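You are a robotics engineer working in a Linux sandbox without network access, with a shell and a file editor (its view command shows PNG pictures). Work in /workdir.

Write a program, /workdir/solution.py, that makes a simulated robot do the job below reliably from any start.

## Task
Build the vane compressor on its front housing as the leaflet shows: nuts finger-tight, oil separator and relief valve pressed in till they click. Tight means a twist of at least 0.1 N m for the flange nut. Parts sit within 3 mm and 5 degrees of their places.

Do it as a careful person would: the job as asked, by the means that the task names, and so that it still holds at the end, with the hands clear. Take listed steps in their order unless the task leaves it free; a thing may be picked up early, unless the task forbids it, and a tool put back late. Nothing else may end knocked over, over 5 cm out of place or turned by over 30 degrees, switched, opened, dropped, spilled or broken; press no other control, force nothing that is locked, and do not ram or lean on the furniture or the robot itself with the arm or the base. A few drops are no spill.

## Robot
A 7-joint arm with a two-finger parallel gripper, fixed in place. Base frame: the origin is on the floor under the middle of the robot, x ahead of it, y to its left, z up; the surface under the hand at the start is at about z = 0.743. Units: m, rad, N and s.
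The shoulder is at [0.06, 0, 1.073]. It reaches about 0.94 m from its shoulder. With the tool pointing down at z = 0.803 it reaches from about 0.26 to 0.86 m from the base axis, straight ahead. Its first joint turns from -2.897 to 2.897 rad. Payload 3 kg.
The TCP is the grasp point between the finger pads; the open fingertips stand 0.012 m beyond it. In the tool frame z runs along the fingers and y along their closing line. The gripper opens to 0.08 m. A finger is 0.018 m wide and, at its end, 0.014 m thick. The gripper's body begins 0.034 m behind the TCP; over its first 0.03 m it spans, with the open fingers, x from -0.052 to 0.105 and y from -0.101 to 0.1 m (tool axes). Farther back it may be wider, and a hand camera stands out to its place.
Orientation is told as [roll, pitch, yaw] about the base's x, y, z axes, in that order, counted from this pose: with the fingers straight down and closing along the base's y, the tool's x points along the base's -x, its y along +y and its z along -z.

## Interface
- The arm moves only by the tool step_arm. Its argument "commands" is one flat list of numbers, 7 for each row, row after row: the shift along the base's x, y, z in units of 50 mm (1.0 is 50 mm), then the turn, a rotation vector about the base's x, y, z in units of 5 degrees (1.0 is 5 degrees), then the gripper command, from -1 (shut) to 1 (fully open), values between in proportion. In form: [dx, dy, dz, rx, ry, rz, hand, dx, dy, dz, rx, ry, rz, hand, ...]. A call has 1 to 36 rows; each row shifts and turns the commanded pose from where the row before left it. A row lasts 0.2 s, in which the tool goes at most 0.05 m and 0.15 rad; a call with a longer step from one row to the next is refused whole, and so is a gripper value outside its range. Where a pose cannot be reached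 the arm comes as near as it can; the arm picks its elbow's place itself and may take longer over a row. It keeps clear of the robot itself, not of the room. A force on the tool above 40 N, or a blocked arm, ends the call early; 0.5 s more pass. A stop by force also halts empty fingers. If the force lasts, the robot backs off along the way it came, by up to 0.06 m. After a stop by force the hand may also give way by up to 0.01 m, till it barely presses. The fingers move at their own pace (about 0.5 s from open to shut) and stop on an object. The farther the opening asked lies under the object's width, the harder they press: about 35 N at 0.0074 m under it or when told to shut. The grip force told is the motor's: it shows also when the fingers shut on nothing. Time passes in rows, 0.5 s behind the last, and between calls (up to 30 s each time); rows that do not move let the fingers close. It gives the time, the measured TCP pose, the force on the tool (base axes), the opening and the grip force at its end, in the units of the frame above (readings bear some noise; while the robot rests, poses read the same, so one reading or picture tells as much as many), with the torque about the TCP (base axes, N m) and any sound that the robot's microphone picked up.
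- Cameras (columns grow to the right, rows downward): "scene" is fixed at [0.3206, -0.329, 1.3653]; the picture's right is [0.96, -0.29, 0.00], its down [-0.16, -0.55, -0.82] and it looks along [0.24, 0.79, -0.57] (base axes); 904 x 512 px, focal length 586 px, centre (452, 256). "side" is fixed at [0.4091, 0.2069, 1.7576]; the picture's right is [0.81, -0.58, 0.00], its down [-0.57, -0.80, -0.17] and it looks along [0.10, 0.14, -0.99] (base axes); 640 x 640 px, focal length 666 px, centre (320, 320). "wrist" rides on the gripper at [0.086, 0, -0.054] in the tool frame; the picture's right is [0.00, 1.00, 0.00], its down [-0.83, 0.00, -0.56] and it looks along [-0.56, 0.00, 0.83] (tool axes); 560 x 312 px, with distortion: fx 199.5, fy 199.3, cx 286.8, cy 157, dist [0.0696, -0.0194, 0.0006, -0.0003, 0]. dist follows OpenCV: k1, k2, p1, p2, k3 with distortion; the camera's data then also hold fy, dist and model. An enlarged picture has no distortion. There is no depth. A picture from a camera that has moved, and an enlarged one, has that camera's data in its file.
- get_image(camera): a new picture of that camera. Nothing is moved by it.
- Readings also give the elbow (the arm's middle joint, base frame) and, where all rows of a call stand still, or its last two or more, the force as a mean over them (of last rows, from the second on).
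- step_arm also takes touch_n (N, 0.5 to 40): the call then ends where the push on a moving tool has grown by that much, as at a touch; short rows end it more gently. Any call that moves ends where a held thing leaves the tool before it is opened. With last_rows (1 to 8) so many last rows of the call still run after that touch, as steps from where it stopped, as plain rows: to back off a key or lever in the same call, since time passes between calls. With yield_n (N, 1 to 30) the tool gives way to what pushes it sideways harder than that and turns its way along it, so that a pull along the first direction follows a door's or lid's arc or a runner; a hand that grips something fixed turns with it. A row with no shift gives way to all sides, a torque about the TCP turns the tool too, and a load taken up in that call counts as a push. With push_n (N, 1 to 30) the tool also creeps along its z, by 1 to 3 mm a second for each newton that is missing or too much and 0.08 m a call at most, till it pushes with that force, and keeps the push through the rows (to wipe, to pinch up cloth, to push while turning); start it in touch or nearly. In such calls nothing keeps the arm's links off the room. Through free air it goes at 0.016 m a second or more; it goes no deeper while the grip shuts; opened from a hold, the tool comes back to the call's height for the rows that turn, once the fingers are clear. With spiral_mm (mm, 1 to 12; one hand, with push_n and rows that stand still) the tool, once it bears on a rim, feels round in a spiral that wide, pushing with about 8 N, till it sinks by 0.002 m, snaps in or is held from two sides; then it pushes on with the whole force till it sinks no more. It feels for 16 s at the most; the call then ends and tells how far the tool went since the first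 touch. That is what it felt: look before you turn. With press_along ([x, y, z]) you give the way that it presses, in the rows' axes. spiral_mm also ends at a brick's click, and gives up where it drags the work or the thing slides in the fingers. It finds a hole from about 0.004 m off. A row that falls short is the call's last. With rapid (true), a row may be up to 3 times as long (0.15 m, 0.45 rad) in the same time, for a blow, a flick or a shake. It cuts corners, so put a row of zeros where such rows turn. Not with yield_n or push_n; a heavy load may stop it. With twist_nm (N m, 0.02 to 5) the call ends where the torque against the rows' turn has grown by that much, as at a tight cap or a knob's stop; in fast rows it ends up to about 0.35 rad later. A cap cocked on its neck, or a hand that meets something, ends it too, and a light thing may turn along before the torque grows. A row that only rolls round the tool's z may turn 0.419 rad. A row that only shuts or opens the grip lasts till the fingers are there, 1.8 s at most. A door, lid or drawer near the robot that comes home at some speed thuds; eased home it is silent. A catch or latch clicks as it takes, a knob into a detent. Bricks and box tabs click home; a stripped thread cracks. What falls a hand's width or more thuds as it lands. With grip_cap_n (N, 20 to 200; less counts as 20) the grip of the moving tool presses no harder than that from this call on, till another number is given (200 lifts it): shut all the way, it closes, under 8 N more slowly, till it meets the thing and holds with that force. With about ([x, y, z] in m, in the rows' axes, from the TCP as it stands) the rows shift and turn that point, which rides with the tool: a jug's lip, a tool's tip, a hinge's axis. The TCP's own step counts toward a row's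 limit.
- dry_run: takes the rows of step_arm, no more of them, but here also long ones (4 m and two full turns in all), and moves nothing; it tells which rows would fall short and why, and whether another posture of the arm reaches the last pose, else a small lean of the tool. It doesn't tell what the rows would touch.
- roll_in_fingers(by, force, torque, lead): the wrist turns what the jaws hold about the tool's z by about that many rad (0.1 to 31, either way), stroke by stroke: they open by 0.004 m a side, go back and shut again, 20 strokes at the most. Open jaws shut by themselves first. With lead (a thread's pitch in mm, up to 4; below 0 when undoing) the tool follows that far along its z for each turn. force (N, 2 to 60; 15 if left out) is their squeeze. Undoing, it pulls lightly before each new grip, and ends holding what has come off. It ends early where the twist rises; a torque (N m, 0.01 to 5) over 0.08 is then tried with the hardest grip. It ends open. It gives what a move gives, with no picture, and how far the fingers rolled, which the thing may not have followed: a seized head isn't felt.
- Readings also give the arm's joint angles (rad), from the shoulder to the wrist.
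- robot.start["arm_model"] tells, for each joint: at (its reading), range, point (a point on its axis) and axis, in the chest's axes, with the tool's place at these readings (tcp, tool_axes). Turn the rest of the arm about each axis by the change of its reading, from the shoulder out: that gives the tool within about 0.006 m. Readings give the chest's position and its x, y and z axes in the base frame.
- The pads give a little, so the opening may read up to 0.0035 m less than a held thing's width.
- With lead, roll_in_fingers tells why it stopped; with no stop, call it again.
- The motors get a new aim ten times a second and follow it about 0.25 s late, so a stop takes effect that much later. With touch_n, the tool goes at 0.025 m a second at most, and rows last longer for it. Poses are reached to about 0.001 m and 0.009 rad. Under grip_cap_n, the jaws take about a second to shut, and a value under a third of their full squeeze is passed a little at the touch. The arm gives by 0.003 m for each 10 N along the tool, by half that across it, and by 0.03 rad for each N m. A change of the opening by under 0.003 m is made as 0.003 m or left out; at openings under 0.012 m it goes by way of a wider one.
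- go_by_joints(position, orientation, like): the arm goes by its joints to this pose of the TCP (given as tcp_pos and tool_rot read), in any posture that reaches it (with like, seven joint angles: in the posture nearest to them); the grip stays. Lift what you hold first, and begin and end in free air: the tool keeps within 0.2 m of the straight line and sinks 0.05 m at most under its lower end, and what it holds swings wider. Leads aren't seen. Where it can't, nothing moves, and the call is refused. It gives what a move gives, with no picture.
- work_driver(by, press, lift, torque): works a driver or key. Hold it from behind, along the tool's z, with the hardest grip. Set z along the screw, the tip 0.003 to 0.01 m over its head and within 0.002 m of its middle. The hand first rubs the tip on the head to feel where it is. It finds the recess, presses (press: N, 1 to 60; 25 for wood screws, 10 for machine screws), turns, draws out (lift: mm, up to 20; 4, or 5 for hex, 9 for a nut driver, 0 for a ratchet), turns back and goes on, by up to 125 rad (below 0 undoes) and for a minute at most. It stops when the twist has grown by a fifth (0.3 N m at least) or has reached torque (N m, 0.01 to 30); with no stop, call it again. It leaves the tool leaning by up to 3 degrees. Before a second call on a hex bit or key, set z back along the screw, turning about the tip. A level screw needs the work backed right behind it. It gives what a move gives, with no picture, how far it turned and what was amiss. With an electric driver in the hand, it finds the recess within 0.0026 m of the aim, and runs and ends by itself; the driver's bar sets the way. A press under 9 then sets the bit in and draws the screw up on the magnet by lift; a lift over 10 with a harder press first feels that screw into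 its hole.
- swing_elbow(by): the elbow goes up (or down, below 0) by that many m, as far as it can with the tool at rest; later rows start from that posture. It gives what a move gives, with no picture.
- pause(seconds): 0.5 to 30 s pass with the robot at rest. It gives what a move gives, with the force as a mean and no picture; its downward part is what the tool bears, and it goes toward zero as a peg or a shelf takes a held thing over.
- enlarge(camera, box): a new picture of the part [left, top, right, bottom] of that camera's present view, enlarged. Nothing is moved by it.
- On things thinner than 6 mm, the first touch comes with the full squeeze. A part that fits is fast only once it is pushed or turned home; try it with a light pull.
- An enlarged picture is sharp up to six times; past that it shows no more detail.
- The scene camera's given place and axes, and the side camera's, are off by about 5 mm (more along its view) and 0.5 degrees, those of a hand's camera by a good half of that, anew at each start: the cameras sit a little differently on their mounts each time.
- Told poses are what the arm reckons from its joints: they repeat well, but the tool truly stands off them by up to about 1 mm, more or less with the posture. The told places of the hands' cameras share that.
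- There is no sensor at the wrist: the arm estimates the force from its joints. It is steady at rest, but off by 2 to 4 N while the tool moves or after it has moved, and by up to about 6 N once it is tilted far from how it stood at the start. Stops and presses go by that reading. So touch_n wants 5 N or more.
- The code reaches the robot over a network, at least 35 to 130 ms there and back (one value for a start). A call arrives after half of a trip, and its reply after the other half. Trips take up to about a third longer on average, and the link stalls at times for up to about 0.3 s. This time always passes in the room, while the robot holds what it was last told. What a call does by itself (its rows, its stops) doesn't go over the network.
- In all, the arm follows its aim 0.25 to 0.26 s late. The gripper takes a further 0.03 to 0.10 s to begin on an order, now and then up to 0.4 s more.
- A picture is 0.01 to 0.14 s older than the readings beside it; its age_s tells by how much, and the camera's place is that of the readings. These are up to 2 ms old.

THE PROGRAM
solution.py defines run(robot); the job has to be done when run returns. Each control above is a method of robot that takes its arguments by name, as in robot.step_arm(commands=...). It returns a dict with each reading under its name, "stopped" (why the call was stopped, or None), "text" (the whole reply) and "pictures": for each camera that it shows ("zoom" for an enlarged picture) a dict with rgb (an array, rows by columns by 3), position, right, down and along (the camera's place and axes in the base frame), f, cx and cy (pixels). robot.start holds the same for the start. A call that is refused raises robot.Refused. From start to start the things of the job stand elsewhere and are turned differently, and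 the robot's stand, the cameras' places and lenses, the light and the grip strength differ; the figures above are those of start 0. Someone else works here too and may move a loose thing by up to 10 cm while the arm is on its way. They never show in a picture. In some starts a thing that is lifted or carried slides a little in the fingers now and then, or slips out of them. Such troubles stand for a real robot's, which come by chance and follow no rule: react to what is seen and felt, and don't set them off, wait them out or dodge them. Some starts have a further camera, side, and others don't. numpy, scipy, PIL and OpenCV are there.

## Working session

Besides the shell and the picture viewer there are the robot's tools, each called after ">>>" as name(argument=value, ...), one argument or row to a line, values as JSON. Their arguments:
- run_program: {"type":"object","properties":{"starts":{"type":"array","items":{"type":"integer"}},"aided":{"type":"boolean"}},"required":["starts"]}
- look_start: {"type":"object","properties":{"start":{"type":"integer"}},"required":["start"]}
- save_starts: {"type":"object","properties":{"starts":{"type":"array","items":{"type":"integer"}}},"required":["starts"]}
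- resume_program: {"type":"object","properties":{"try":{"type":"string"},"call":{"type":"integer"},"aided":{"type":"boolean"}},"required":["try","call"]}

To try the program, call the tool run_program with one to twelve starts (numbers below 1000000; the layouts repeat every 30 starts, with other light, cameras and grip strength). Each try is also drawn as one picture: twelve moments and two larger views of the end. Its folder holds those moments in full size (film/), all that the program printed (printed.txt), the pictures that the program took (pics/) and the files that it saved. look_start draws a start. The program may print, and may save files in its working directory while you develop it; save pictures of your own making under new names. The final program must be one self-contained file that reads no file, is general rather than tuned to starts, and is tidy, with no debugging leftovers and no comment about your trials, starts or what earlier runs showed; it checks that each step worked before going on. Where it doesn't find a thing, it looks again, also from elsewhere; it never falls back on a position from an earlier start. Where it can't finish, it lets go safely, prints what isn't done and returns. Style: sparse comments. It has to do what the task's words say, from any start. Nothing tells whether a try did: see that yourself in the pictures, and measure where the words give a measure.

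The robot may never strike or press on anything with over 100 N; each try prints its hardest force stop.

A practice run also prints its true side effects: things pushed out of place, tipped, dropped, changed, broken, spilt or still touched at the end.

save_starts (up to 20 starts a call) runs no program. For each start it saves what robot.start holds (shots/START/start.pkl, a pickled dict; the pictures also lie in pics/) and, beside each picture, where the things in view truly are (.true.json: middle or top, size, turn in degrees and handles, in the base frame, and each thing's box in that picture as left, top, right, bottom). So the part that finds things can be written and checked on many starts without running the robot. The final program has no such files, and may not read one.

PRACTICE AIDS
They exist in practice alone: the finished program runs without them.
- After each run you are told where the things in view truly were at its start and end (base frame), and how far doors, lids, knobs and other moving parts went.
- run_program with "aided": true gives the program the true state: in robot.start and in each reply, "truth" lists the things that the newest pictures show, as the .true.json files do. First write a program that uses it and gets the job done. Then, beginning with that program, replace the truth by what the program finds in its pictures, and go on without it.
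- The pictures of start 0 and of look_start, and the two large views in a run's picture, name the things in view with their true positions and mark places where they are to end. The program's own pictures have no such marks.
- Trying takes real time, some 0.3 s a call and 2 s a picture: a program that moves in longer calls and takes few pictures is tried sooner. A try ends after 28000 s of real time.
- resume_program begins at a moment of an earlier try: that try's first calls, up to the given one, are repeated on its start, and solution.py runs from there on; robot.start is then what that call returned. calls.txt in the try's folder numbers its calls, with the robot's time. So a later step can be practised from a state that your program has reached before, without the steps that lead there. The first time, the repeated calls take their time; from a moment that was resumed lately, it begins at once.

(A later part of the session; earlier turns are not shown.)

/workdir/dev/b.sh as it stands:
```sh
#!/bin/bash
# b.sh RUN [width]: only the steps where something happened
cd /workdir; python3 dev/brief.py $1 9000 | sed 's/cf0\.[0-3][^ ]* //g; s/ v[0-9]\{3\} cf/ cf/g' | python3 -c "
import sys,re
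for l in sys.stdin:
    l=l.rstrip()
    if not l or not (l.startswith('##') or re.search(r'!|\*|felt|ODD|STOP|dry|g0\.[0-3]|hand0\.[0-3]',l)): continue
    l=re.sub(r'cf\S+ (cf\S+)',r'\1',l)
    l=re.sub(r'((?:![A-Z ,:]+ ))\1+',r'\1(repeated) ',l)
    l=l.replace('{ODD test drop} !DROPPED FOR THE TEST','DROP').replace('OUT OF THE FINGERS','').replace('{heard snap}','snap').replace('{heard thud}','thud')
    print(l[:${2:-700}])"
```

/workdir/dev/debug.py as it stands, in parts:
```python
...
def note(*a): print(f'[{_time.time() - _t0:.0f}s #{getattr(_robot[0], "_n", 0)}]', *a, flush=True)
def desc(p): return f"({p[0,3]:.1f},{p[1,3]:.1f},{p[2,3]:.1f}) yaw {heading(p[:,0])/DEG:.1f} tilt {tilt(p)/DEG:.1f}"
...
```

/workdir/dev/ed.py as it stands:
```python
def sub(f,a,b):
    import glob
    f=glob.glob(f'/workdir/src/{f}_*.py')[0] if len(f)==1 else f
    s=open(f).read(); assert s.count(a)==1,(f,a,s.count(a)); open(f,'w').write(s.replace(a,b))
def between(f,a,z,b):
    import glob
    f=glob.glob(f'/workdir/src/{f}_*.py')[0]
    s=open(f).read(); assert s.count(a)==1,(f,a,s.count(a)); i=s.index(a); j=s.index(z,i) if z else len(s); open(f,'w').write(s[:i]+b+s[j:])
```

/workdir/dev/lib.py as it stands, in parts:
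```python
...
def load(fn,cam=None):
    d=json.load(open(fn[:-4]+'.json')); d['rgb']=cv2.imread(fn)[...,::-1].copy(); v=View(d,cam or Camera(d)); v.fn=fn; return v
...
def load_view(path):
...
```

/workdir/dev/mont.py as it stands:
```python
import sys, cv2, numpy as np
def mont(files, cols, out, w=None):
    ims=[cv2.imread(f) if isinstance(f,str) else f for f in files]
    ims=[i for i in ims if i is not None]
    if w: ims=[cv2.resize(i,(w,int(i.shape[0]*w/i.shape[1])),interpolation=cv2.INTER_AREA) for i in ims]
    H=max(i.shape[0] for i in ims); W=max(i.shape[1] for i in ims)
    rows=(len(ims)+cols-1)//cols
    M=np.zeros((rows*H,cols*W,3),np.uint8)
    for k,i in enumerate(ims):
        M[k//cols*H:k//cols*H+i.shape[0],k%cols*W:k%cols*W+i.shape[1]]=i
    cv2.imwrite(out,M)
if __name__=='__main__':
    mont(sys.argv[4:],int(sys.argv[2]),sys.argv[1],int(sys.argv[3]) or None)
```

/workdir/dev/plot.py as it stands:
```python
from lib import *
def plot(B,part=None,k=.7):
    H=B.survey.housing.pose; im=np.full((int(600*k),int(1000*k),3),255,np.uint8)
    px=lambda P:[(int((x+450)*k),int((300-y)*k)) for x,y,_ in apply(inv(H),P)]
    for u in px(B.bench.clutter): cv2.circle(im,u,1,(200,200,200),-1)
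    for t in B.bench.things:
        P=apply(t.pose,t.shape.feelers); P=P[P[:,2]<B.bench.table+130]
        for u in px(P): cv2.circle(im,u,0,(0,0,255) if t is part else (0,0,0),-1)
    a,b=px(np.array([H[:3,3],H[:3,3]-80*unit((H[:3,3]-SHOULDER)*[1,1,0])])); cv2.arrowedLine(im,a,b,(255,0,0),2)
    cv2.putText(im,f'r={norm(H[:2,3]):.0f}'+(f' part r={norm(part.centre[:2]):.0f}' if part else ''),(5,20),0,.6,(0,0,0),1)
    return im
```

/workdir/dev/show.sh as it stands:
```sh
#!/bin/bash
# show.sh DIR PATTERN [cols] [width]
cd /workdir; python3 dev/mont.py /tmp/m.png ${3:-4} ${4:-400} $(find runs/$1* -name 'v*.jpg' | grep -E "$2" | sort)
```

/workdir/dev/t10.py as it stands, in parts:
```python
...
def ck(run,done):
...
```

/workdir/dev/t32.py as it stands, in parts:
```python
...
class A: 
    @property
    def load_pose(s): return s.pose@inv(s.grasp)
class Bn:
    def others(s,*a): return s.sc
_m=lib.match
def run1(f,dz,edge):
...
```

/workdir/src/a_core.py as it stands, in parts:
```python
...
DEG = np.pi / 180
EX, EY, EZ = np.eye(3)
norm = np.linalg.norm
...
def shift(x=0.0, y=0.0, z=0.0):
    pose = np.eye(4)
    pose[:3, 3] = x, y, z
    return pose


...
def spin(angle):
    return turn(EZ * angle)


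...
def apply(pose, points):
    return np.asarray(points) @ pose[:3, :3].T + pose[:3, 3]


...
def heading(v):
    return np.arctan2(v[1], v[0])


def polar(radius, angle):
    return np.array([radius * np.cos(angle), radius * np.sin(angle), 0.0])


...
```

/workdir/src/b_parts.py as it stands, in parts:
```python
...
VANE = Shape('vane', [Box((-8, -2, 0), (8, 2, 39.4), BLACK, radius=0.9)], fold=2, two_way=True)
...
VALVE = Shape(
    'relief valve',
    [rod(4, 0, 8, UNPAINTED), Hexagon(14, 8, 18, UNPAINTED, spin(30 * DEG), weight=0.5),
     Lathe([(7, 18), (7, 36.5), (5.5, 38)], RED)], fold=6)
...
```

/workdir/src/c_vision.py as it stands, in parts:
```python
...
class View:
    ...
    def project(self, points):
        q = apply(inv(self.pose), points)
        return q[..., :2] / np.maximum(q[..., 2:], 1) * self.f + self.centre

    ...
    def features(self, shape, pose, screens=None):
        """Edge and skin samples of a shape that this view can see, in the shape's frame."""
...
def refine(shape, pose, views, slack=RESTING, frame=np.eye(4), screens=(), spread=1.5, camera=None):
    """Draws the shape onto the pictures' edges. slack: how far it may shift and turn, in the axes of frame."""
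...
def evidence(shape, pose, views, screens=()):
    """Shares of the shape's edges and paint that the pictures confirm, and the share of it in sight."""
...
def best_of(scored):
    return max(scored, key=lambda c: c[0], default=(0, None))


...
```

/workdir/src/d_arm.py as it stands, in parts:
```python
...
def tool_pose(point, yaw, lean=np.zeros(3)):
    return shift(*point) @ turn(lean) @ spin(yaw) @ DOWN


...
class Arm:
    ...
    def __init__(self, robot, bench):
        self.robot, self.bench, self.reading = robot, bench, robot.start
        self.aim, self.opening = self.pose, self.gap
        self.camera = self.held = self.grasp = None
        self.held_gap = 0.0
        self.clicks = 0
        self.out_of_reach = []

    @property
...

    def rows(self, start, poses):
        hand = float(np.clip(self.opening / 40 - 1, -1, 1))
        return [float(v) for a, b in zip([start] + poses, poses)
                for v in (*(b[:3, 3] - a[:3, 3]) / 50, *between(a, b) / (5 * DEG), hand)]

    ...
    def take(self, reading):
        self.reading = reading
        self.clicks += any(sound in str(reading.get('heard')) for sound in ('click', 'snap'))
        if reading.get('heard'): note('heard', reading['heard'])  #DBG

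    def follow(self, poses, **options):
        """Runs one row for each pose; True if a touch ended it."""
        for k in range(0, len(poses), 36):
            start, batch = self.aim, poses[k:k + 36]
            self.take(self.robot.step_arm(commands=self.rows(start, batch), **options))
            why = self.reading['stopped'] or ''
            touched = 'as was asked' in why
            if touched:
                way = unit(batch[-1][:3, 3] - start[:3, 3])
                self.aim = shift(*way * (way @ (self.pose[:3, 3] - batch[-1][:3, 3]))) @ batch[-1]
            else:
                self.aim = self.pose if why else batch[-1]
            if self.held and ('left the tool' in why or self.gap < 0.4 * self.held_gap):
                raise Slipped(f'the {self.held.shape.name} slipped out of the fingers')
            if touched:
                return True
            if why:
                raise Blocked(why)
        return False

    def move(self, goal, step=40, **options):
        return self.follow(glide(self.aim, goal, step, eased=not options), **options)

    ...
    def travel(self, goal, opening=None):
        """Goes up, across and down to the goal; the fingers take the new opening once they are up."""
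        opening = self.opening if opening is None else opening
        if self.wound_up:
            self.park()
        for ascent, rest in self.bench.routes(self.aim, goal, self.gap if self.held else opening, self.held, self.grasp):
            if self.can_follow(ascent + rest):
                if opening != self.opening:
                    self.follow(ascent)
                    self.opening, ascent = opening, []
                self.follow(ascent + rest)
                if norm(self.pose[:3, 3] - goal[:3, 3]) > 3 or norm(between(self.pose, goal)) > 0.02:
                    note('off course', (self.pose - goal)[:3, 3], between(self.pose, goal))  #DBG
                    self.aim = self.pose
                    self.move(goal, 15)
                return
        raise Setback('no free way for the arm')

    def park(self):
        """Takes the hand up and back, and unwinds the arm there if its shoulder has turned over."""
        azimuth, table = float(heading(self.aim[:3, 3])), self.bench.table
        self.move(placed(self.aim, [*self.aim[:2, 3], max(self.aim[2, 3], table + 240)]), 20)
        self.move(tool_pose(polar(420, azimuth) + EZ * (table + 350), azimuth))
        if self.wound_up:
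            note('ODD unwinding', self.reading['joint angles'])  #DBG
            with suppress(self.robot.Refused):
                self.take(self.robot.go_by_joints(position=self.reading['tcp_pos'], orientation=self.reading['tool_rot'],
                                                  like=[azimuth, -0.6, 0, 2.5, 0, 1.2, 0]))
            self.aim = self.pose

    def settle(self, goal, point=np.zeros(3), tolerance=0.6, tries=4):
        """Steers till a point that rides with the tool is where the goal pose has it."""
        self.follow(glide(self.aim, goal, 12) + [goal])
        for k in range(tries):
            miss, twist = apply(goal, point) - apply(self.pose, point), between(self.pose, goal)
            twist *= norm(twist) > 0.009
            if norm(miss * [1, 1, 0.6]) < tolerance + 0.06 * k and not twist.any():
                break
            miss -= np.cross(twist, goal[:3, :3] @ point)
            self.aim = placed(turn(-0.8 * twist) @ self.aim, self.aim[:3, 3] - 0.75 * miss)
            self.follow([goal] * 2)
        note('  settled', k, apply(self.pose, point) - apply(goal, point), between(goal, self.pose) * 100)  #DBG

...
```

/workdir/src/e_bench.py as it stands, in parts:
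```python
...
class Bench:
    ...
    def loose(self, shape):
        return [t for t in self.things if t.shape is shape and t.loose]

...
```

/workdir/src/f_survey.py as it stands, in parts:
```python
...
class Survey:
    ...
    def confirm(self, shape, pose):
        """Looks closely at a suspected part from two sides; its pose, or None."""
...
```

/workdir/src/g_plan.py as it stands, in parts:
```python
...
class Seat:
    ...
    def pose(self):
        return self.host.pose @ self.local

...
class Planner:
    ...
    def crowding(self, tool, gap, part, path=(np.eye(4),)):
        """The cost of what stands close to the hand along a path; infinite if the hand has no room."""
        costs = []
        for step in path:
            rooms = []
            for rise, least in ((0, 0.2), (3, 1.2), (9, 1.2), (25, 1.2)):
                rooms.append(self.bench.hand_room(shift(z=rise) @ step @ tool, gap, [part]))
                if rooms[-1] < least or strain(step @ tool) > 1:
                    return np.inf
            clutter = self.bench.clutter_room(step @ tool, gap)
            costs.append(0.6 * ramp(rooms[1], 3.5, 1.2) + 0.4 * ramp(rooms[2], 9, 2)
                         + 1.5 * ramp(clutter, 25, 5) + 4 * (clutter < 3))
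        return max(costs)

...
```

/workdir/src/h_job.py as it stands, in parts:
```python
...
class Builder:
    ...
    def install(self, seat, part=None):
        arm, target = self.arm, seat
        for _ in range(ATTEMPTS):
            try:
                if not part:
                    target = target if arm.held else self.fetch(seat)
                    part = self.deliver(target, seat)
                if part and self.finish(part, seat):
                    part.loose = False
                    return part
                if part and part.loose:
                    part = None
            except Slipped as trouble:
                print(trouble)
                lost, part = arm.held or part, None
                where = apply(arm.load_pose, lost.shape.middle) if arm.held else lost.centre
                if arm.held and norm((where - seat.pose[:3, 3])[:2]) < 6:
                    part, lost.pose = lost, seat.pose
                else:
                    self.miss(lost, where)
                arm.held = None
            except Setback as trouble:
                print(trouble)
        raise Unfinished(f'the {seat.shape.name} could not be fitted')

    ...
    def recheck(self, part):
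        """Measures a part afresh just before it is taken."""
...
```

```bash
cd /workdir; dev/b.sh 030 700; grep -v "^$" runs/030_start31/printed.txt | tail -30 | cut -c1-220
```

```text
## 030_start31
1 cylinder @185s#108: plan0.57 chk0.8 v005 {ODD forced set_down} cf0.85(330.0,-279.7,-61.8)t0.0 plan0.56 chk0.78 v009 hand0.85(-1.5,-0.1,-0.7)2.2deg in61.7/61.4 g0.7/0.0
4 vane @338s#187: plan1.39 chk0.71 v018 {ODD forced set_down} v019 v022 cf0.8(299.4,-251.6,-62.0)t0.0 plan1.22 chk0.74 v028 in16.0/15.0 pr0.6 g0.61/0.0 idx74
8 sleeve @608s#337: plan0.4 {off course [ 8.54 55.62 90.88] [ 0. 0. -0.02]} chk0.86 v043 !STOPPED: ROW 1 STEPS FARTHER THAN A ROW CAN; NOTHING MOVED !NOT FITTED: VALVE SLEEVE, VALVE SLEEVE, END PLATE, NEEDLE BEARING, FLANGE NUT, FLANGE NUT, FLANGE NUT, FLANGE  {END 616s} {ODD peak MB 489 cpu 71}
## 030_start32
1 cylinder @188s#109: plan0.42 chk0.81 v005 {ODD forced set_down} cf0.81(-211.2,-213.2,-61.8)t0.0 plan0.52 chk0.76 v009 in61.1/61.4 g0.73/0.0
2 rotor @254s#145: plan0.15 chk0.68 v012 in0.7/40.0 eased0.7 in0.8/40.0 eased0.8 !STOPPED IN ROW 2: IT SANK AND BEARS AGAIN, OR IS HELD FROM TWO SIDES; THE COMMANDED POSE IS NOW THE MEASURED O felt40.3 g0.68/0.0
4 vane @357s#204: plan1.27 chk0.72 v019 {ODD forced set_down} cf0.51(-248.4,-231.7,-62.0)t0.0 plan1.22 chk0.7 v023 in15.5/15.0 pr0.7 g0.77/0.0 idx74
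8 sleeve @599s#332: plan0.41 chk0.78 v036 in15.8/15.0 g0.36/0.0
13 nut @936s#478: plan0.51 chk0.77 v053 {ODD forced set_down} cf0.73(-250.0,-229.6,-62.0)t0.0 plan0.48 chk0.78 v057 in-0.4/1.5 turn-2.0/13.6 g0.56/0.0
16 valve @1429s#666: plan0.51 chk0.72 v074 {ODD forced set_down} cf0.71(199.8,-251.4,-62.0)t0.0 plan0.41 chk0.7 v078 in1.3/8.0 snap g0.55/0.0 pr0.1 g0.64/0.0
17 separator @1587s#717: plan0.21 chk0.72 v082 in6.6/8.0 g0.66/0.0 snap pr0.1 g0.69/0.0 !THE COMPRESSOR IS BUILT. {END 1685s} {ODD peak MB 480 cpu 120}
## 030_start33
0 bearing @135s#80: plan1.35*Spot/lean30 chk0.79 v001 in0.4/0.0 cf0.71(-250.7,-270.1,-62.0)t0.0 plan2.2 chk0.79 v006 in1.3/1.7 g0.6/12.9 pr0.1 g0.69/0.0
1 cylinder @231s#147: plan0.45 chk0.71 v010 {ODD forced set_down} cf0.81(-8.7,-265.0,-61.8)t0.0 plan0.53 chk0.65 v014 hand0.79(0.4,-0.3,-1.2)0.5deg in62.1/61.4 g0.73/0.0
4 vane @369s#236: plan1.26 chk0.65 v023 {ODD forced set_down} v024 v025 v028 plan1.17 chk0.73 v031 in15.6/15.0 pr1.2 g0.6/0.0 idx73
7 vane @612s#395: v054 v055 cf0.49(16.7,9.4,40.0)t0.0 {off course [-1.56 -2.73 -0.61] [0. 0. 0.]} {ODD unwinding [-0.595, 0.703, 2.246, 2.44, -0.562, 1.243, 0.604]} {off course [ 3.15 0.57 -0.69] [ 0. -0. 0.]} cf0.47(258.2,-104.6,-42.7)t1.1 !STOPPED: NO VANE IS IN SIGHT !NOT FITTED: VANE, VALVE SLEEVE, VALVE SLEEVE, END PLATE, NEEDLE BEARING, FLANGE NUT, FLANGE NUT, FLANGE NUT, F {END 953s} {ODD peak MB 567 cpu 177}
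## 030_start34
1 cylinder @185s#109: plan0.45 chk0.75 v005 {ODD forced set_down} cf0.78(-136.8,-136.6,-61.8)t0.0 plan0.52 chk0.67 v009 in61.6/61.4 g0.65/0.0
4 vane @340s#205: plan1.26 chk0.71 v018 {ODD forced set_down} cf0.67(333.7,-235.6,-60.0)t90.0 plan1.22 chk0.71 v022 in15.6/15.0 pr0.9 g0.62/0.0 idx75
7 vane @529s#311: plan4.15*Seat/lean45 chk0.87 v031 in7.6/7.0 plan0.71 chk0.68 v033 in15.4/15.0 pr1.0 g0.64/0.0 idx76
13 nut @945s#508: plan0.51 chk0.77 v053 {ODD forced set_down} cf0.72(-174.6,-149.1,-62.0)t0.0 plan0.49 chk0.8 v057 in-0.3/1.5 turn-2.0/13.6 g0.58/0.0
15 nut @1256s#614: plan0.81*Spot/lean10 chk0.8 v063 in-0.4/0.0 cf0.7(-175.4,-148.5,-62.0)t0.0 plan0.48 chk0.77 v068 in-0.4/1.5 turn-2.0/13.3 g0.53/0.0 g0.53/0.0 turn-5.2/13.0 g0.53/0.0 g0.49/0.0 turn-5.2/13.0 g0.54/0.0 g0.53/0.0 turn-5.2/13.0 g0.56/0.0 g0.48/0.0 turn-5.2/13.0 g0.52/0.0
16 valve @1519s#718: plan0.45 chk0.68 v079 {ODD forced set_down} cf0.65(300.4,-210.2,-62.0)t0.0 plan0.41 chk0.7 v083 !THE RELIEF VALVE SLIPPED  cf0.58(304.4,-200.6,-54.9)t90.0 plan8.29/lean45 chk0.64 v087 !THE FINGERS MET SOMETHING ABOVE THE RELIEF VALVE plan8.34/lean45 chk0.63 v088 {off course [ 3.62 -0.07 0.17] [-0.02 0.01 0.02]} !THE FINGERS MET SOMETHING ABOVE THE RELIEF VALVE plan5.53*Spot/lean1 chk0.57 v089 in-0.8/0.0 cf0.6(316.7,-217.4,-54.9)t90.0 plan2.76/lean45 chk0.69 v094 hand0.57(-0.0,-0.1,-2.0)0.0deg in0.9/2.2 eased1.2 snap g0.67/0.0 pr0.1 g0.58/0.0
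17 separator @1781s#842: plan0.24 chk0.72 v098 in4.3/4.0 g0.7/0.0 snap pr-0.0 g0.73/0.0 !THE COMPRESSOR IS BUILT. {END 1881s} {ODD peak MB 488 cpu 118}
[571s #313]   settled 0 [-0.37  0.53 -0.71] [ 0.23 -0.33 -0.34]
[572s #314]   gripped 4.0 37.0 [-1.2  0.8  1. ]
[582s #317]   drift slotted rotor [0.73 0.88 0.86] [-0.01 -0.09 -0.  ] 9.5 yaw 41
        < v040_hover
[585s #319]   drift slotted rotor [0.78 0.88 0.87] [ 0.32 -0.32 -0.  ] 0.1 yaw 51
        < v041_hover
[588s #321]   settled 1 [ 0.1  -0.19  0.2 ] [-0.16  0.13 -0.6 ]
[592s #322]   led in 15.2 of 15.0 False [-0.9  1.5  1.4] [0.2  0.51]
[597s #326]   pressed to 1.1
[600s #330]   drift slotted rotor [0.75 0.83 0.93] [-0.02 -0.12 -0.  ] -0.3 yaw -12
[600s #330]   gauge [0.61 0.72 0.34] (0.5,-0.3,0.0) yaw 0.7 tilt 0.0
[600s #330]      raised []
        < v042_gauge
[600s #330]   gauged 0.61 0.0
[606s #334]   indexed 81 15.5 [-1.8  1.3 -0.3] [-0.1, -0.2, 0.21] None
[607s #336] checkpoint 8 [-2.243, -1.325, 1.653, 2.004, 1.379, 1.393, 0.546]
[608s #337]   TRUTH vane [13.9 10.5 19.9] 12.0 0 [-0.11 39.89]
[608s #337]   TRUTH vane [15.1 -9.6 19.9] -61.0 0 [-0.11 39.89]
[608s #337]   TRUTH vane [ -5.8 -17.2  19.9] 228.0 0 [-0.11 38.89]
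[608s #337]   TRUTH vane [-18.5  -0.4  19.9] 156.0 0 [-0.11 38.89]
[608s #337]   TRUTH vane [-6.  17.6 19.9] 83.0 0 [-0.11 38.89]
[608s #337] ===== valve sleeve 8 586.4
[609s #337] plan 0.4 Seat True part (307.2,15.9,-62.0) yaw 104.4 tilt 0.0 grasp (0.0,0.0,30.5) yaw 0.0 tilt 0.0 27 lean 0 strain 0
[610s #338] off course [ 8.54 55.62 90.88] [ 0.    0.   -0.02]
[611s #340]   recheck 0.86 [-0.08  0.12 -0.  ] 0.0
        < v043_recheck
Stopped: row 1 steps farther than a row can; nothing moved
Not fitted: valve sleeve, valve sleeve, end plate, needle bearing, flange nut, flange nut, flange nut, flange nut, relief valve, oil separator
[616s #346] END
[616s #346] ODD peak MB 489 cpu 71
```

```bash
cd /workdir && tail -14 runs/030_start31/calls.txt | cut -c1-420; grep checkpoint runs/030_start31/printed.txt | cut -c1-120; echo; awk '/===== vane 4/,/===== vane 5/' runs/030_start33/printed.txt | grep -v "press\|settled\|TRUTH" | cut -c1-260 | head -30; ls runs/030_start31 | grep -v "^v0\|^ck"
```

```text
331 581.2 s step_arm
332 582.2 s step_arm
333 583.8 s step_arm
334 584.8 s step_arm
335 586.4 s step_arm
336 586.5 s get_image
337 589.6 s step_arm
338 590.5 s step_arm
339 590.6 s enlarge
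340 591.5 s step_arm
341 593.5 s step_arm
342 594.6 s step_arm
343 597.0 s step_arm
344 599.8 s step_arm
[128s #72] checkpoint 0 [-1.094, 0.326, -0.136, 1.969, 0.059, 0.85, -1.054]
[185s #107] checkpoint 1 [-0.517, 0.482, 0.187, 2.101, -0.157, 0.572, -0.014]
[267s #142] checkpoint 2 [-0.888, 0.504, 0.635, 2.108, -0.483, 0.672, 0.244]
[290s #158] checkpoint 3 [-1.019, 0.494, 0.709, 2.079, -0.468, 0.749, 0.51]
[337s #186] checkpoint 4 [-0.836, 0.408, 0.517, 2.105, -0.314, 0.7, 1.356]
[454s #246] checkpoint 5 [-2.269, -1.155, 1.749, 2.007, 1.25, 1.248, 0.464]
[514s #278] checkpoint 6 [-2.264, -1.169, 1.735, 2.011, 1.267, 1.26, 0.492]
[565s #307] checkpoint 7 [-2.26, -1.173, 1.735, 2.011, 1.265, 1.264, 0.543]
[607s #336] checkpoint 8 [-2.243, -1.325, 1.653, 2.004, 1.379, 1.393, 0.546]

[369s #236] ===== vane 4 348.2
[370s #236] plan 1.26 Seat True part (232.6,-102.8,-57.0) yaw 89.3 tilt 0.0 grasp (2.3,0.0,30.5) yaw 0.0 tilt 0.0 12 lean 0 strain 0
[373s #238]   recheck 0.65 [-0.15  0.12 -0.  ] 1.7
        < v023_recheck
[377s #243]   gripped 4.0 36.7 [ 1.7 -1.3  2.7]
[380s #244] ODD forced set_down
        < v024_search
[401s #251]   suspects []
        < v025_search
[406s #253]   suspects [(0.61, '(-145.7,-478.5,-62.0) yaw 46.9 tilt 0.0'), (0.58, '(17.9,-436.1,-62.0) yaw 167.5 tilt 0.0'), (0.53, '(21.3,-420.7,-62.0) yaw 170.1 tilt 0.0'), (0.48, '(11.2,-466.1,-60.0) yaw 167.4 tilt 90.0')]
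[410s #255]   confirm vane [0.01] (-146.2,-478.2,-62.0) yaw 52.4 tilt 0.0
        < v026_confirm
[412s #257]   confirm vane [0.03] (17.6,-436.8,-62.0) yaw -179.5 tilt 0.0
        < v027_confirm
        < v028_search
[417s #260]   suspects [(0.64, '(-58.3,-453.8,-54.0) yaw 43.6 tilt 90.0'), (0.63, '(-72.3,-425.7,-62.0) yaw 116.5 tilt 0.0'), (0.62, '(-29.3,-482.4,-62.0) yaw 35.8 tilt 0.0'), (0.55, '(-116.7,-420.5,-62.0) yaw -176.4 tilt 0.0')]
[421s #263]   confirm vane [0.] (-57.8,-453.7,-54.0) yaw 43.6 tilt 90.0
        < v029_confirm
[423s #266]   confirm vane [0.01] (-29.7,-482.9,-62.0) yaw 31.6 tilt 0.0
        < v030_confirm
[425s #266]   suspects [(0.15, '(-25.9,-133.8,-15.5) yaw -1.9 tilt 147.7'), (0.12, '(-40.0,-135.8,-13.0) yaw 171.2 tilt 139.2')]
[426s #266] plan 1.17 Seat True part (206.6,-102.5,-57.0) yaw 89.3 tilt 0.0 grasp (2.3,0.0,30.5) yaw 0.0 tilt 0.0 12 lean 0 strain 0
[431s #270]   recheck 0.73 [-0.74 -0.46 -0.  ] 1.6
        < v031_recheck
[436s #275]   gripped 4.0 37.0 [-1.  -0.3  1. ]
[447s #278]   drift slotted rotor [0.76 0.87 0.88] [ 0.52 -0.07  0.  ] 0.7 yaw 104
        < v032_hover
[453s #280]   led in 15.6 of 15.0 False [-0.1 -0.9  1.5] [ 0.1  -0.41]
[462s #289]   drift slotted rotor [0.77 0.88 0.93] [ 0.54  0.06 -0.  ] -0.1 yaw 50
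[462s #289]   gauge [0.6  0.91 0.39] (-0.1,-0.3,0.0) yaw -0.2 tilt 0.0
calls.txt
film
film.png
pics
printed.txt
solution.py
```

```bash
cd /workdir && dev/show.sh 030_start33 'v0(2[4-9]|30)' 3 450
```

```text
(no output)
```

View /tmp/m.png

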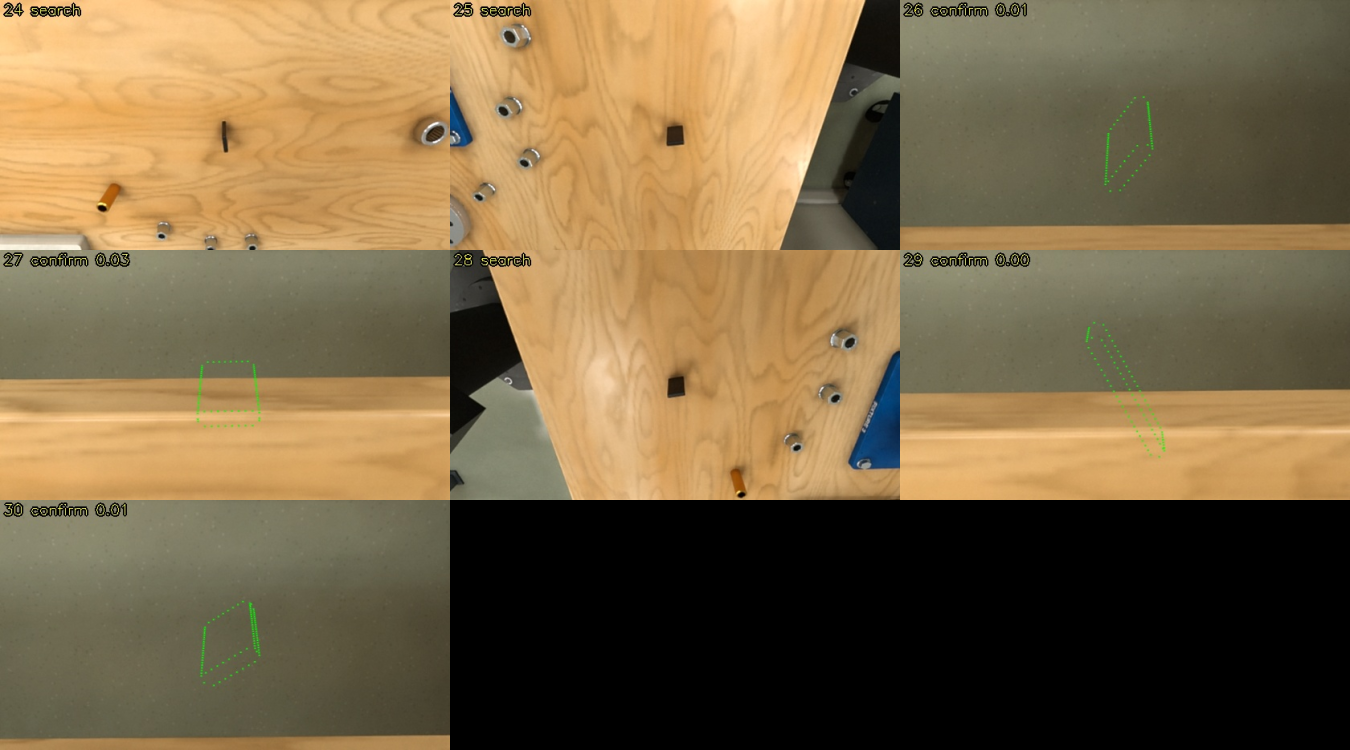

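```bash
cd /workdir/dev && cat t26.py | head -30; cat > t33.py <<'E'
from t10 import *
B,seat=ck('030_start33',4)
for n in (24,25,28):
    v,_,sc=load_view(f'/workdir/runs/030_start33/v0{n}_search.pkl')
    p=shift(284,440,B.bench.table)@spin(57*DEG)
    p=best_of((evidence(VANE,q,[v])[0],q) for q in [refine(VANE,p@spin(a),[v],spread=3) for a in (0,1.57)])[1]
    sk=v.features(VANE,p,[])[1]; u,w=np.round(v.project(apply(p,sk[:,:3]))).astype(int).T
    print(n,desc(p),np.array(evidence(VANE,p,[v])),np.median(v.rgb[w,u],0),v.camera.gain)
import collections
R=collections.defaultdict(list)
for f in sorted(glob.glob('/workdir/runs/0[23]*/v*recheck.pkl')+glob.glob('/workdir/runs/0[23]*/v*confirm.pkl')):
    try: nm=pickle.load(open(f,'rb'))['items'][0][0]
    except Exception: continue
    if nm not in ('vane','oil separator'): continue
    v,items,screens=load_view(f); s,p=items[0]
    e,pa,_=evidence(s,p,[v],screens)
    sk=v.features(s,p,screens)[1]; u,w=np.round(v.project(apply(p,sk[:,:3]))).astype(int).T
    if e>.55 and len(u): R[nm].append((round(float(pa),2),f[14:-4],np.median(v.rgb[w,u],0).round().tolist()))
for k,l in R.items(): print(k,len(l)); [print('  ',x) for x in sorted(l)[:7]]
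E
PYTHONPATH=.:$PYTHONPATH python3 t33.py
```

```text
from t10 import *
import lib
lib.note=lambda *a:None; lib.show=lambda *a:None
for arg in sys.argv[1:]:
    run,name,ns=arg.split(':'); shape=[s for s in SH.values() if s.name.endswith(name)][0]
    d=glob.glob(f'/workdir/runs/{run}')[0]; table=pickle.load(open(d+'/ck00.pkl','rb'))['table']
    for n in map(int,ns.split(',')):
        v,_,screens=load_view(glob.glob(d+f'/v{n:03d}*.pkl')[0])
        b=Bench(); b.table=table; b.things=[Thing(s,p,s not in (HOUSING,TRAY,LEAFLET) and norm((p-screens[0][1])[:2,3])>60) for s,p in screens]
        S=Survey(None,b); S.housing,S.leaflet,S.tray=b.things[:3]; t=time.time()
        found=sorted(S.suspects(shape,v,v.at_height(v.extent/2,table),220),key=lambda c:-c[0]); out=[]; seen=[]
        for s,p in found:
            m=apply(inv(S.housing.pose)@p,shape.middle); m[2]=shape.lowest(p)-S.housing.pose[2,3]
            if s>.24 and all(norm(m-q)>15 for q in seen): seen.append(m); out.append(f'{s:.2f}({m[0]:.0f},{m[1]:.0f},{m[2]+62:.0f})t{tilt(p)/DEG:.0f}')
        print(run,name,n,f'{time.time()-t:.0f}s',*out[:4],flush=True)
24 (284.0,440.4,732.8) yaw 54.3 tilt 0.0 [0.8  0.14 0.99] [63.26 43.06 21.18] [1.24 1.2  1.25]
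25 (283.5,440.7,732.8) yaw 57.9 tilt 0.0 [0.83 0.12 0.99] [53.33 37.08 21.18] [1.24 1.2  1.25]
28 (283.8,440.0,732.8) yaw 58.8 tilt 0.0 [0.81 0.1  0.99] [37.21 25.12 12.46] [1.24 1.2  1.25]
vane 258
   (0.0, '022_start4/v037_confirm', [101.0, 75.0, 46.0])
   (0.1, '030_start33/v062_confirm', [50.0, 33.0, 19.0])
   (0.15, '022_start4/v021_confirm', [73.0, 70.0, 62.0])
   (0.22, '027_start14/v029_confirm', [56.0, 38.0, 22.0])
   (0.25, '029_start7/v036_confirm', [60.0, 43.0, 25.0])
   (0.26, '030_start32/v022_confirm', [43.0, 29.0, 18.0])
   (0.31, '030_start33/v061_confirm', [56.0, 38.0, 21.0])
oil separator 43
   (0.83, '029_start10/v144_confirm', [28.0, 28.0, 24.0])
   (0.83, '029_start10/v149_recheck', [19.0, 17.0, 13.0])
   (0.84, '029_start7/v148_confirm', [41.0, 38.0, 32.0])
   (0.85, '029_start9/v172_confirm', [38.0, 31.0, 25.0])
   (0.86, '027_start8/v127_confirm', [41.0, 38.0, 33.0])
   (0.86, '029_start10/v152_confirm', [39.0, 35.0, 27.0])
   (0.88, '026_start1/v114_confirm', [33.0, 28.0, 22.0])
```

```bash
cd /workdir && for d in runs/02[3-9]_* runs/030_*; do echo -n "$(basename $d): "; grep -h "checkpoint\|unwinding" $d/printed.txt | python3 -c "
import sys,re
o=[]
for l in sys.stdin:
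    q=eval(l[l.rindex('['):]); o.append(('U' if 'unw' in l else '')+f'{q[2]:.1f}')
print(' '.join(o))"; done; grep -h "off course" runs/0[23]*/printed.txt | cut -c1-100 | tail -20
```

```text
023_start12: 023_start4: 023_start5: 024_start0: 024_start11: 024_start3: 024_start9: 025_start1: 025_start10: 025_start13: 025_start6: 025_start7: 025_start8: 026_start1: 026_start10: 026_start14: 026_start8: 027_start10: 027_start13: 027_start14: 027_start8: 028_start0: U2.8
029_start10: U2.3 -0.4 0.5 0.1 0.2 -0.2 -0.2 -0.2 -0.3 -0.9 -0.9 -1.0 -0.9 -0.5 -0.7 -0.8 -0.6 -0.5 0.2 -0.8
029_start14: -0.1 0.3 0.4 0.4 0.2 0.2 0.1 0.1 0.2 0.1 0.2 0.1 0.1 -0.0 -0.0 0.2 U2.3
029_start7: -0.1 0.5 0.3 0.3 0.0 -0.1 -0.1 1.2 0.6 0.9 1.0 0.9 0.8 0.9 0.8 0.7 0.8 U2.5 -0.5 -0.1
029_start9: 0.0 0.8 0.5 0.6 0.3 0.3 0.3 0.0 -0.3 -0.3 0.0 -0.4 -0.0 -0.1 -0.1 0.1 0.3 0.4 0.2
030_start31: -0.1 0.2 0.6 0.7 0.5 1.7 1.7 1.7 1.7
030_start32: 0.2 0.3 0.4 0.5 0.1 0.3 0.3 0.1 0.1 0.1 0.3 0.5 0.5 0.0 0.2 0.2 -0.0 0.1 0.1
030_start33: 0.2 -0.1 -0.0 -0.0 -0.2 -0.1 -0.0 -0.0 U2.2
030_start34: -0.3 0.1 0.2 0.2 -0.2 -0.2 -0.2 -0.4 -0.9 -0.9 -0.9 -0.7 -0.7 -0.7 -0.6 -0.6 -0.7 -0.5 -0.5
[1354s #690] off course [ 6.19 75.89 -0.51] [0.   0.   0.95]
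[1360s #694] off course [ 6.79 76.63  0.03] [-0.36  0.27  0.83]
[1377s #773] off course [ 6.22 69.2  -0.35] [-0.31  0.25  0.74]
[1558s #994] off course [ 0.51 13.46  0.  ] [-0.06  0.04  0.12]
[1615s #1228] off course [ 2.31  8.13 -0.57] [-0.02  0.02  0.06]
[1735s #1491] off course [-25.27  47.95  52.26] [-0.03 -0.04  0.  ]
[1737s #1494] off course [-102.05  -77.71   17.39] [ 0.07  0.08 -0.  ]
[1746s #1521] off course [ 86.83 124.8   11.89] [ 0.05  0.05 -0.  ]
[1749s #1524] off course [21.3  88.66 64.89] [ 0.05  0.05 -0.  ]
[1753s #1527] off course [21.1  89.05 64.59] [-0.05  0.05 -0.01]
[1759s #1538] off course [14.69 59.42 43.22] [ 0.04  0.03 -0.01]
[2230s #1717] off course [ 5.75 21.54 14.59] [0.02 0.01 0.  ]
[2299s #1761] off course [-26.25  49.78  52.76] [-0.04 -0.05 -0.  ]
[2301s #1764] off course [-101.85  -76.01   24.19] [ 0.06  0.08 -0.01]
[2308s #1768] off course [-65.   -47.2   16.19] [ 0.05  0.05 -0.01]
[2486s #1095] off course [ 2.36 -2.31 -0.41] [ 0. -0.  0.]
[610s #338] off course [ 8.54 55.62 90.88] [ 0.    0.   -0.02]
[840s #535] off course [-1.56 -2.73 -0.61] [0. 0. 0.]
[929s #586] off course [ 3.15  0.57 -0.69] [ 0. -0.  0.]
[1597s #774] off course [ 3.62 -0.07  0.17] [-0.02  0.01  0.02]
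  File "<string>", line 5, in <module>
    q=eval(l[l.rindex('['):]); o.append(('U' if 'unw' in l else '')+f'{q[2]:.1f}')
  File "<string>", line 1
    [148s #77] checkpoint 0
       ^
SyntaxError: invalid decimal literal
Traceback (most recent call last):
  File "<string>", line 5, in <module>
    q=eval(l[l.rindex('['):]); o.append(('U' if 'unw' in l else '')+f'{q[2]:.1f}')
  File "<string>", line 1
    [133s #74] checkpoint 0
       ^
SyntaxError: invalid decimal literal
Traceback (most recent call last):
  File "<string>", line 5, in <module>
    q=eval(l[l.rindex('['):]); o.append(('U' if 'unw' in l else '')+f'{q[2]:.1f}')
  File "<string>", line 1
    [150s #78] checkpoint 0
       ^
SyntaxError: invalid decimal literal
Traceback (most recent call last):
  File "<string>", line 5, in <module>
    q=eval(l[l.rindex('['):]); o.append(('U' if 'unw' in l else '')+f'{q[2]:.1f}')
  File "<string>", line 1
    [133s #73] checkpoint 0
       ^
SyntaxError: invalid decimal literal
Traceback (most recent call last):
  File "<string>", line 5, in <module>
    q=eval(l[l.rindex('['):]); o.append(('U' if 'unw' in l else '')+f'{q[2]:.1f}')
  File "<string>", line 1
    [136s #75] checkpoint 0
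       ^
SyntaxError: invalid decimal literal
Traceback (most recent call last):
  File "<string>", line 5, in <module>
    q=eval(l[l.rindex('['):]); o.append(('U' if 'unw' in l else '')+f'{q[2]:.1f}')
  File "<string>", line 1
    [144s #80] checkpoint 0
       ^
SyntaxError: invalid decimal literal
Traceback (most recent call last):
  File "<string>", line 5, in <module>
    q=eval(l[l.rindex('['):]); o.append(('U' if 'unw' in l else '')+f'{q[2]:.1f}')
  File "<string>", line 1
    [149s #78] checkpoint 0
       ^
SyntaxError: invalid decimal literal
Traceback (most recent call last):
  File "<string>", line 5, in <module>
    q=eval(l[l.rindex('['):]); o.append(('U' if 'unw' in l else '')+f'{q[2]:.1f}')
  File "<string>", line 1
    [167s #72] checkpoint 0
       ^
SyntaxError: invalid decimal literal
Traceback (most recent call last):
  File "<string>", line 5, in <module>
    q=eval(l[l.rindex('['):]); o.append(('U' if 'unw' in l else '')+f'{q[2]:.1f}')
  File "<string>", line 1
    [447s #73] checkpoint 0
       ^
SyntaxError: invalid decimal literal
Traceback (most recent call last):
  File "<string>", line 5, in <module>
    q=eval(l[l.rindex('['):]); o.append(('U' if 'unw' in l else '')+f'{q[2]:.1f}')
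  File "<string>", line 1
    [447s #74] checkpoint 0
       ^
SyntaxError: invalid decimal literal
Traceback (most recent call last):
  File "<string>", line 5, in <module>
    q=eval(l[l.rindex('['):]); o.append(('U' if 'unw' in l else '')+f'{q[2]:.1f}')
  File "<string>", line 1
    [445s #72] checkpoint 0
       ^
SyntaxError: invalid decimal literal
Traceback (most recent call last):
  File "<string>", line 5, in <module>
    q=eval(l[l.rindex('['):]); o.append(('U' if 'unw' in l else '')+f'{q[2]:.1f}')
  File "<string>", line 1
    [452s #78] checkpoint 0
       ^
SyntaxError: invalid decimal literal
Traceback (most recent call last):
  File "<string>", line 5, in <module>
    q=eval(l[l.rindex('['):]); o.append(('U' if 'unw' in l else '')+f'{q[2]:.1f}')
  File "<string>", line 1
    [447s #76] checkpoint 0
       ^
SyntaxError: invalid decimal literal
Traceback (most recent call last):
  File "<string>", line 5, in <module>
    q=eval(l[l.rindex('['):]); o.append(('U' if 'unw' in l else '')+f'{q[2]:.1f}')
  File "<string>", line 1
    [132s #72] checkpoint 0
       ^
SyntaxError: invalid decimal literal
Traceback (most recent call last):
  File "<string>", line 5, in <module>
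    q=eval(l[l.rindex('['):]); o.append(('U' if 'unw' in l else '')+f'{q[2]:.1f}')
  File "<string>", line 1
    [139s #73] checkpoint 0
       ^
SyntaxError: invalid decimal literal
Traceback (most recent call last):
  File "<string>", line 5, in <module>
    q=eval(l[l.rindex('['):]); o.append(('U' if 'unw' in l else '')+f'{q[2]:.1f}')
  File "<string>", line 1
    [146s #73] checkpoint 0
       ^
SyntaxError: invalid decimal literal
Traceback (most recent call last):
  File "<string>", line 5, in <module>
    q=eval(l[l.rindex('['):]); o.append(('U' if 'unw' in l else '')+f'{q[2]:.1f}')
  File "<string>", line 1
    [137s #76] checkpoint 0
       ^
SyntaxError: invalid decimal literal
Traceback (most recent call last):
  File "<string>", line 5, in <module>
    q=eval(l[l.rindex('['):]); o.append(('U' if 'unw' in l else '')+f'{q[2]:.1f}')
  File "<string>", line 1
    [132s #73] checkpoint 0
       ^
SyntaxError: invalid decimal literal
Traceback (most recent call last):
  File "<string>", line 5, in <module>
    q=eval(l[l.rindex('['):]); o.append(('U' if 'unw' in l else '')+f'{q[2]:.1f}')
  File "<string>", line 1
    [128s #74] checkpoint 0
       ^
SyntaxError: invalid decimal literal
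Traceback (most recent call last):
  File "<string>", line 5, in <module>
    q=eval(l[l.rindex('['):]); o.append(('U' if 'unw' in l else '')+f'{q[2]:.1f}')
  File "<string>", line 1
    [136s #73] checkpoint 0
       ^
SyntaxError: invalid decimal literal
Traceback (most recent call last):
  File "<string>", line 5, in <module>
    q=eval(l[l.rindex('['):]); o.append(('U' if 'unw' in l else '')+f'{q[2]:.1f}')
  File "<string>", line 1
    [126s #76] checkpoint 0
       ^
SyntaxError: invalid decimal literal
```

```bash
cd /workdir/dev && PYTHONPATH=. python3 - <<'E'
from ed import *
sub('d','''    @property
    def wound_up(self):
        return abs(self.reading['joint angles'][2]) > 2

''','')
sub('d',"""        self.clicks = 0
""","""        self.clicks = 0
        self.cramped = False
""")
sub('d',"""for sound in ('click', 'snap'))
""","""for sound in ('click', 'snap'))
        self.cramped |= abs(reading['joint angles'][2]) > 1.3
""")
sub('d',"""            touched = 'as was asked' in why
""","""            if not why and self.is_off(batch[-1], 20):
                why, self.cramped = 'the arm fell short', True
            touched = 'as was asked' in why
""")
sub('d',"""    def rows(self, start, poses):
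""","""    def is_off(self, goal, tolerance):
        return max(norm(self.pose[:3, 3] - goal[:3, 3]), 150 * norm(between(self.pose, goal))) > tolerance

    def rows(self, start, poses):
""")
sub('d',"if norm(self.pose[:3, 3] - goal[:3, 3]) > 3 or norm(between(self.pose, goal)) > 0.02:","if self.is_off(goal, 3):")
sub('d',"""        if self.wound_up:
            self.park()""","""        if self.cramped:
            self.park()""")
between('d','    def park(self):','    def settle(','''    def park(self):
        """Takes the hand up and back, and gives a cramped arm an easy posture there."""
        azimuth, table = float(heading(self.aim[:3, 3])), self.bench.table
        point = polar(420, azimuth) + EZ * (table + 350)
        for goal in (shift(z=max(table + 240 - self.aim[2, 3], 0)) @ self.aim, tool_pose(point, azimuth)):
            with suppress(Blocked):
                self.move(goal, 25)
        if self.cramped:
            note('ODD unwinding', self.reading['joint angles'])  #DBG
            with suppress(self.robot.Refused):
                self.take(self.robot.go_by_joints(position=(point / 1000).tolist(), orientation=[0, 0, azimuth],
                                                  like=[azimuth, -0.6, 0, 2.5, 0, 1.2, 0]))
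            self.aim, self.cramped = self.pose, False

''')
sub('h',"""            except Setback as trouble:
                print(trouble)
        raise""","""            except (Setback, arm.robot.Refused) as trouble:
                print(trouble)
        raise""")
sub('g',"4 * (clutter < 3)","8 * (clutter < 3)")
E
cat > t34.py <<'E'
from t10 import *
from plot import plot
B,seat=ck('030_start34',16); p=B.bench.loose(VALVE)[0]; p.pose=B.survey.housing.pose@shift(304,-200,-62)
a=plot(B,p); b=cv2.imread(sorted(glob.glob('/workdir/runs/030_start34/film/*'))[10]); print(sorted(os.listdir('/workdir/runs/030_start34/film')))
cv2.imwrite('/tmp/m.png',np.hstack([a,cv2.resize(b,(int(b.shape[1]*a.shape[0]/b.shape[0]),a.shape[0]))]))
E
PYTHONPATH=.:$PYTHONPATH python3 t34.py; grep -A12 "plan 8.29" ../runs/030_start34/printed.txt | cut -c1-200
```

```text
['00_0s.png', '01_48s.png', '02_100s.png', '03_162s.png', '04_227s.png', '05_349s.png', '06_480s.png', '07_734s.png', '08_859s.png', '09_1006s.png', '10_1244s.png', '11_1437s.png']
[1574s #752] plan 8.29 Seat True part (304.4,-200.6,-54.9) yaw 3.9 tilt 90.0 grasp (-9.3,0.0,27.1) yaw 0.0 tilt 45.0 28 lean 45 strain 0
[1577s #755]   recheck 0.64 [ 0.19 -0.09 -0.  ] -0.0
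        < v087_recheck
the fingers met something above the relief valve
[1586s #765] plan 8.34 Seat True part (304.5,-200.4,-54.9) yaw 3.9 tilt 90.0 grasp (-9.3,0.0,38.1) yaw 0.0 tilt 45.0 28 lean 45 strain 0
[1591s #768]   recheck 0.63 [-0.09 -0.51 -0.  ] 0.2
        < v088_recheck
[1597s #774] off course [ 3.62 -0.07  0.17] [-0.02  0.01  0.02]
the fingers met something above the relief valve
[1600s #778] plan 5.53 Spot False part (305.0,-200.6,-54.9) yaw 4.0 tilt 90.0 grasp (-6.7,0.0,20.8) yaw 0.0 tilt 90.0 28 lean 1 strain 0
[1604s #780]   recheck 0.57 [-0.51  0.66 -0.  ] -0.2
        < v089_recheck
[1607s #784]   settled 1 [-0.38 -0.09  0.17] [0.03 0.01 0.14]
```

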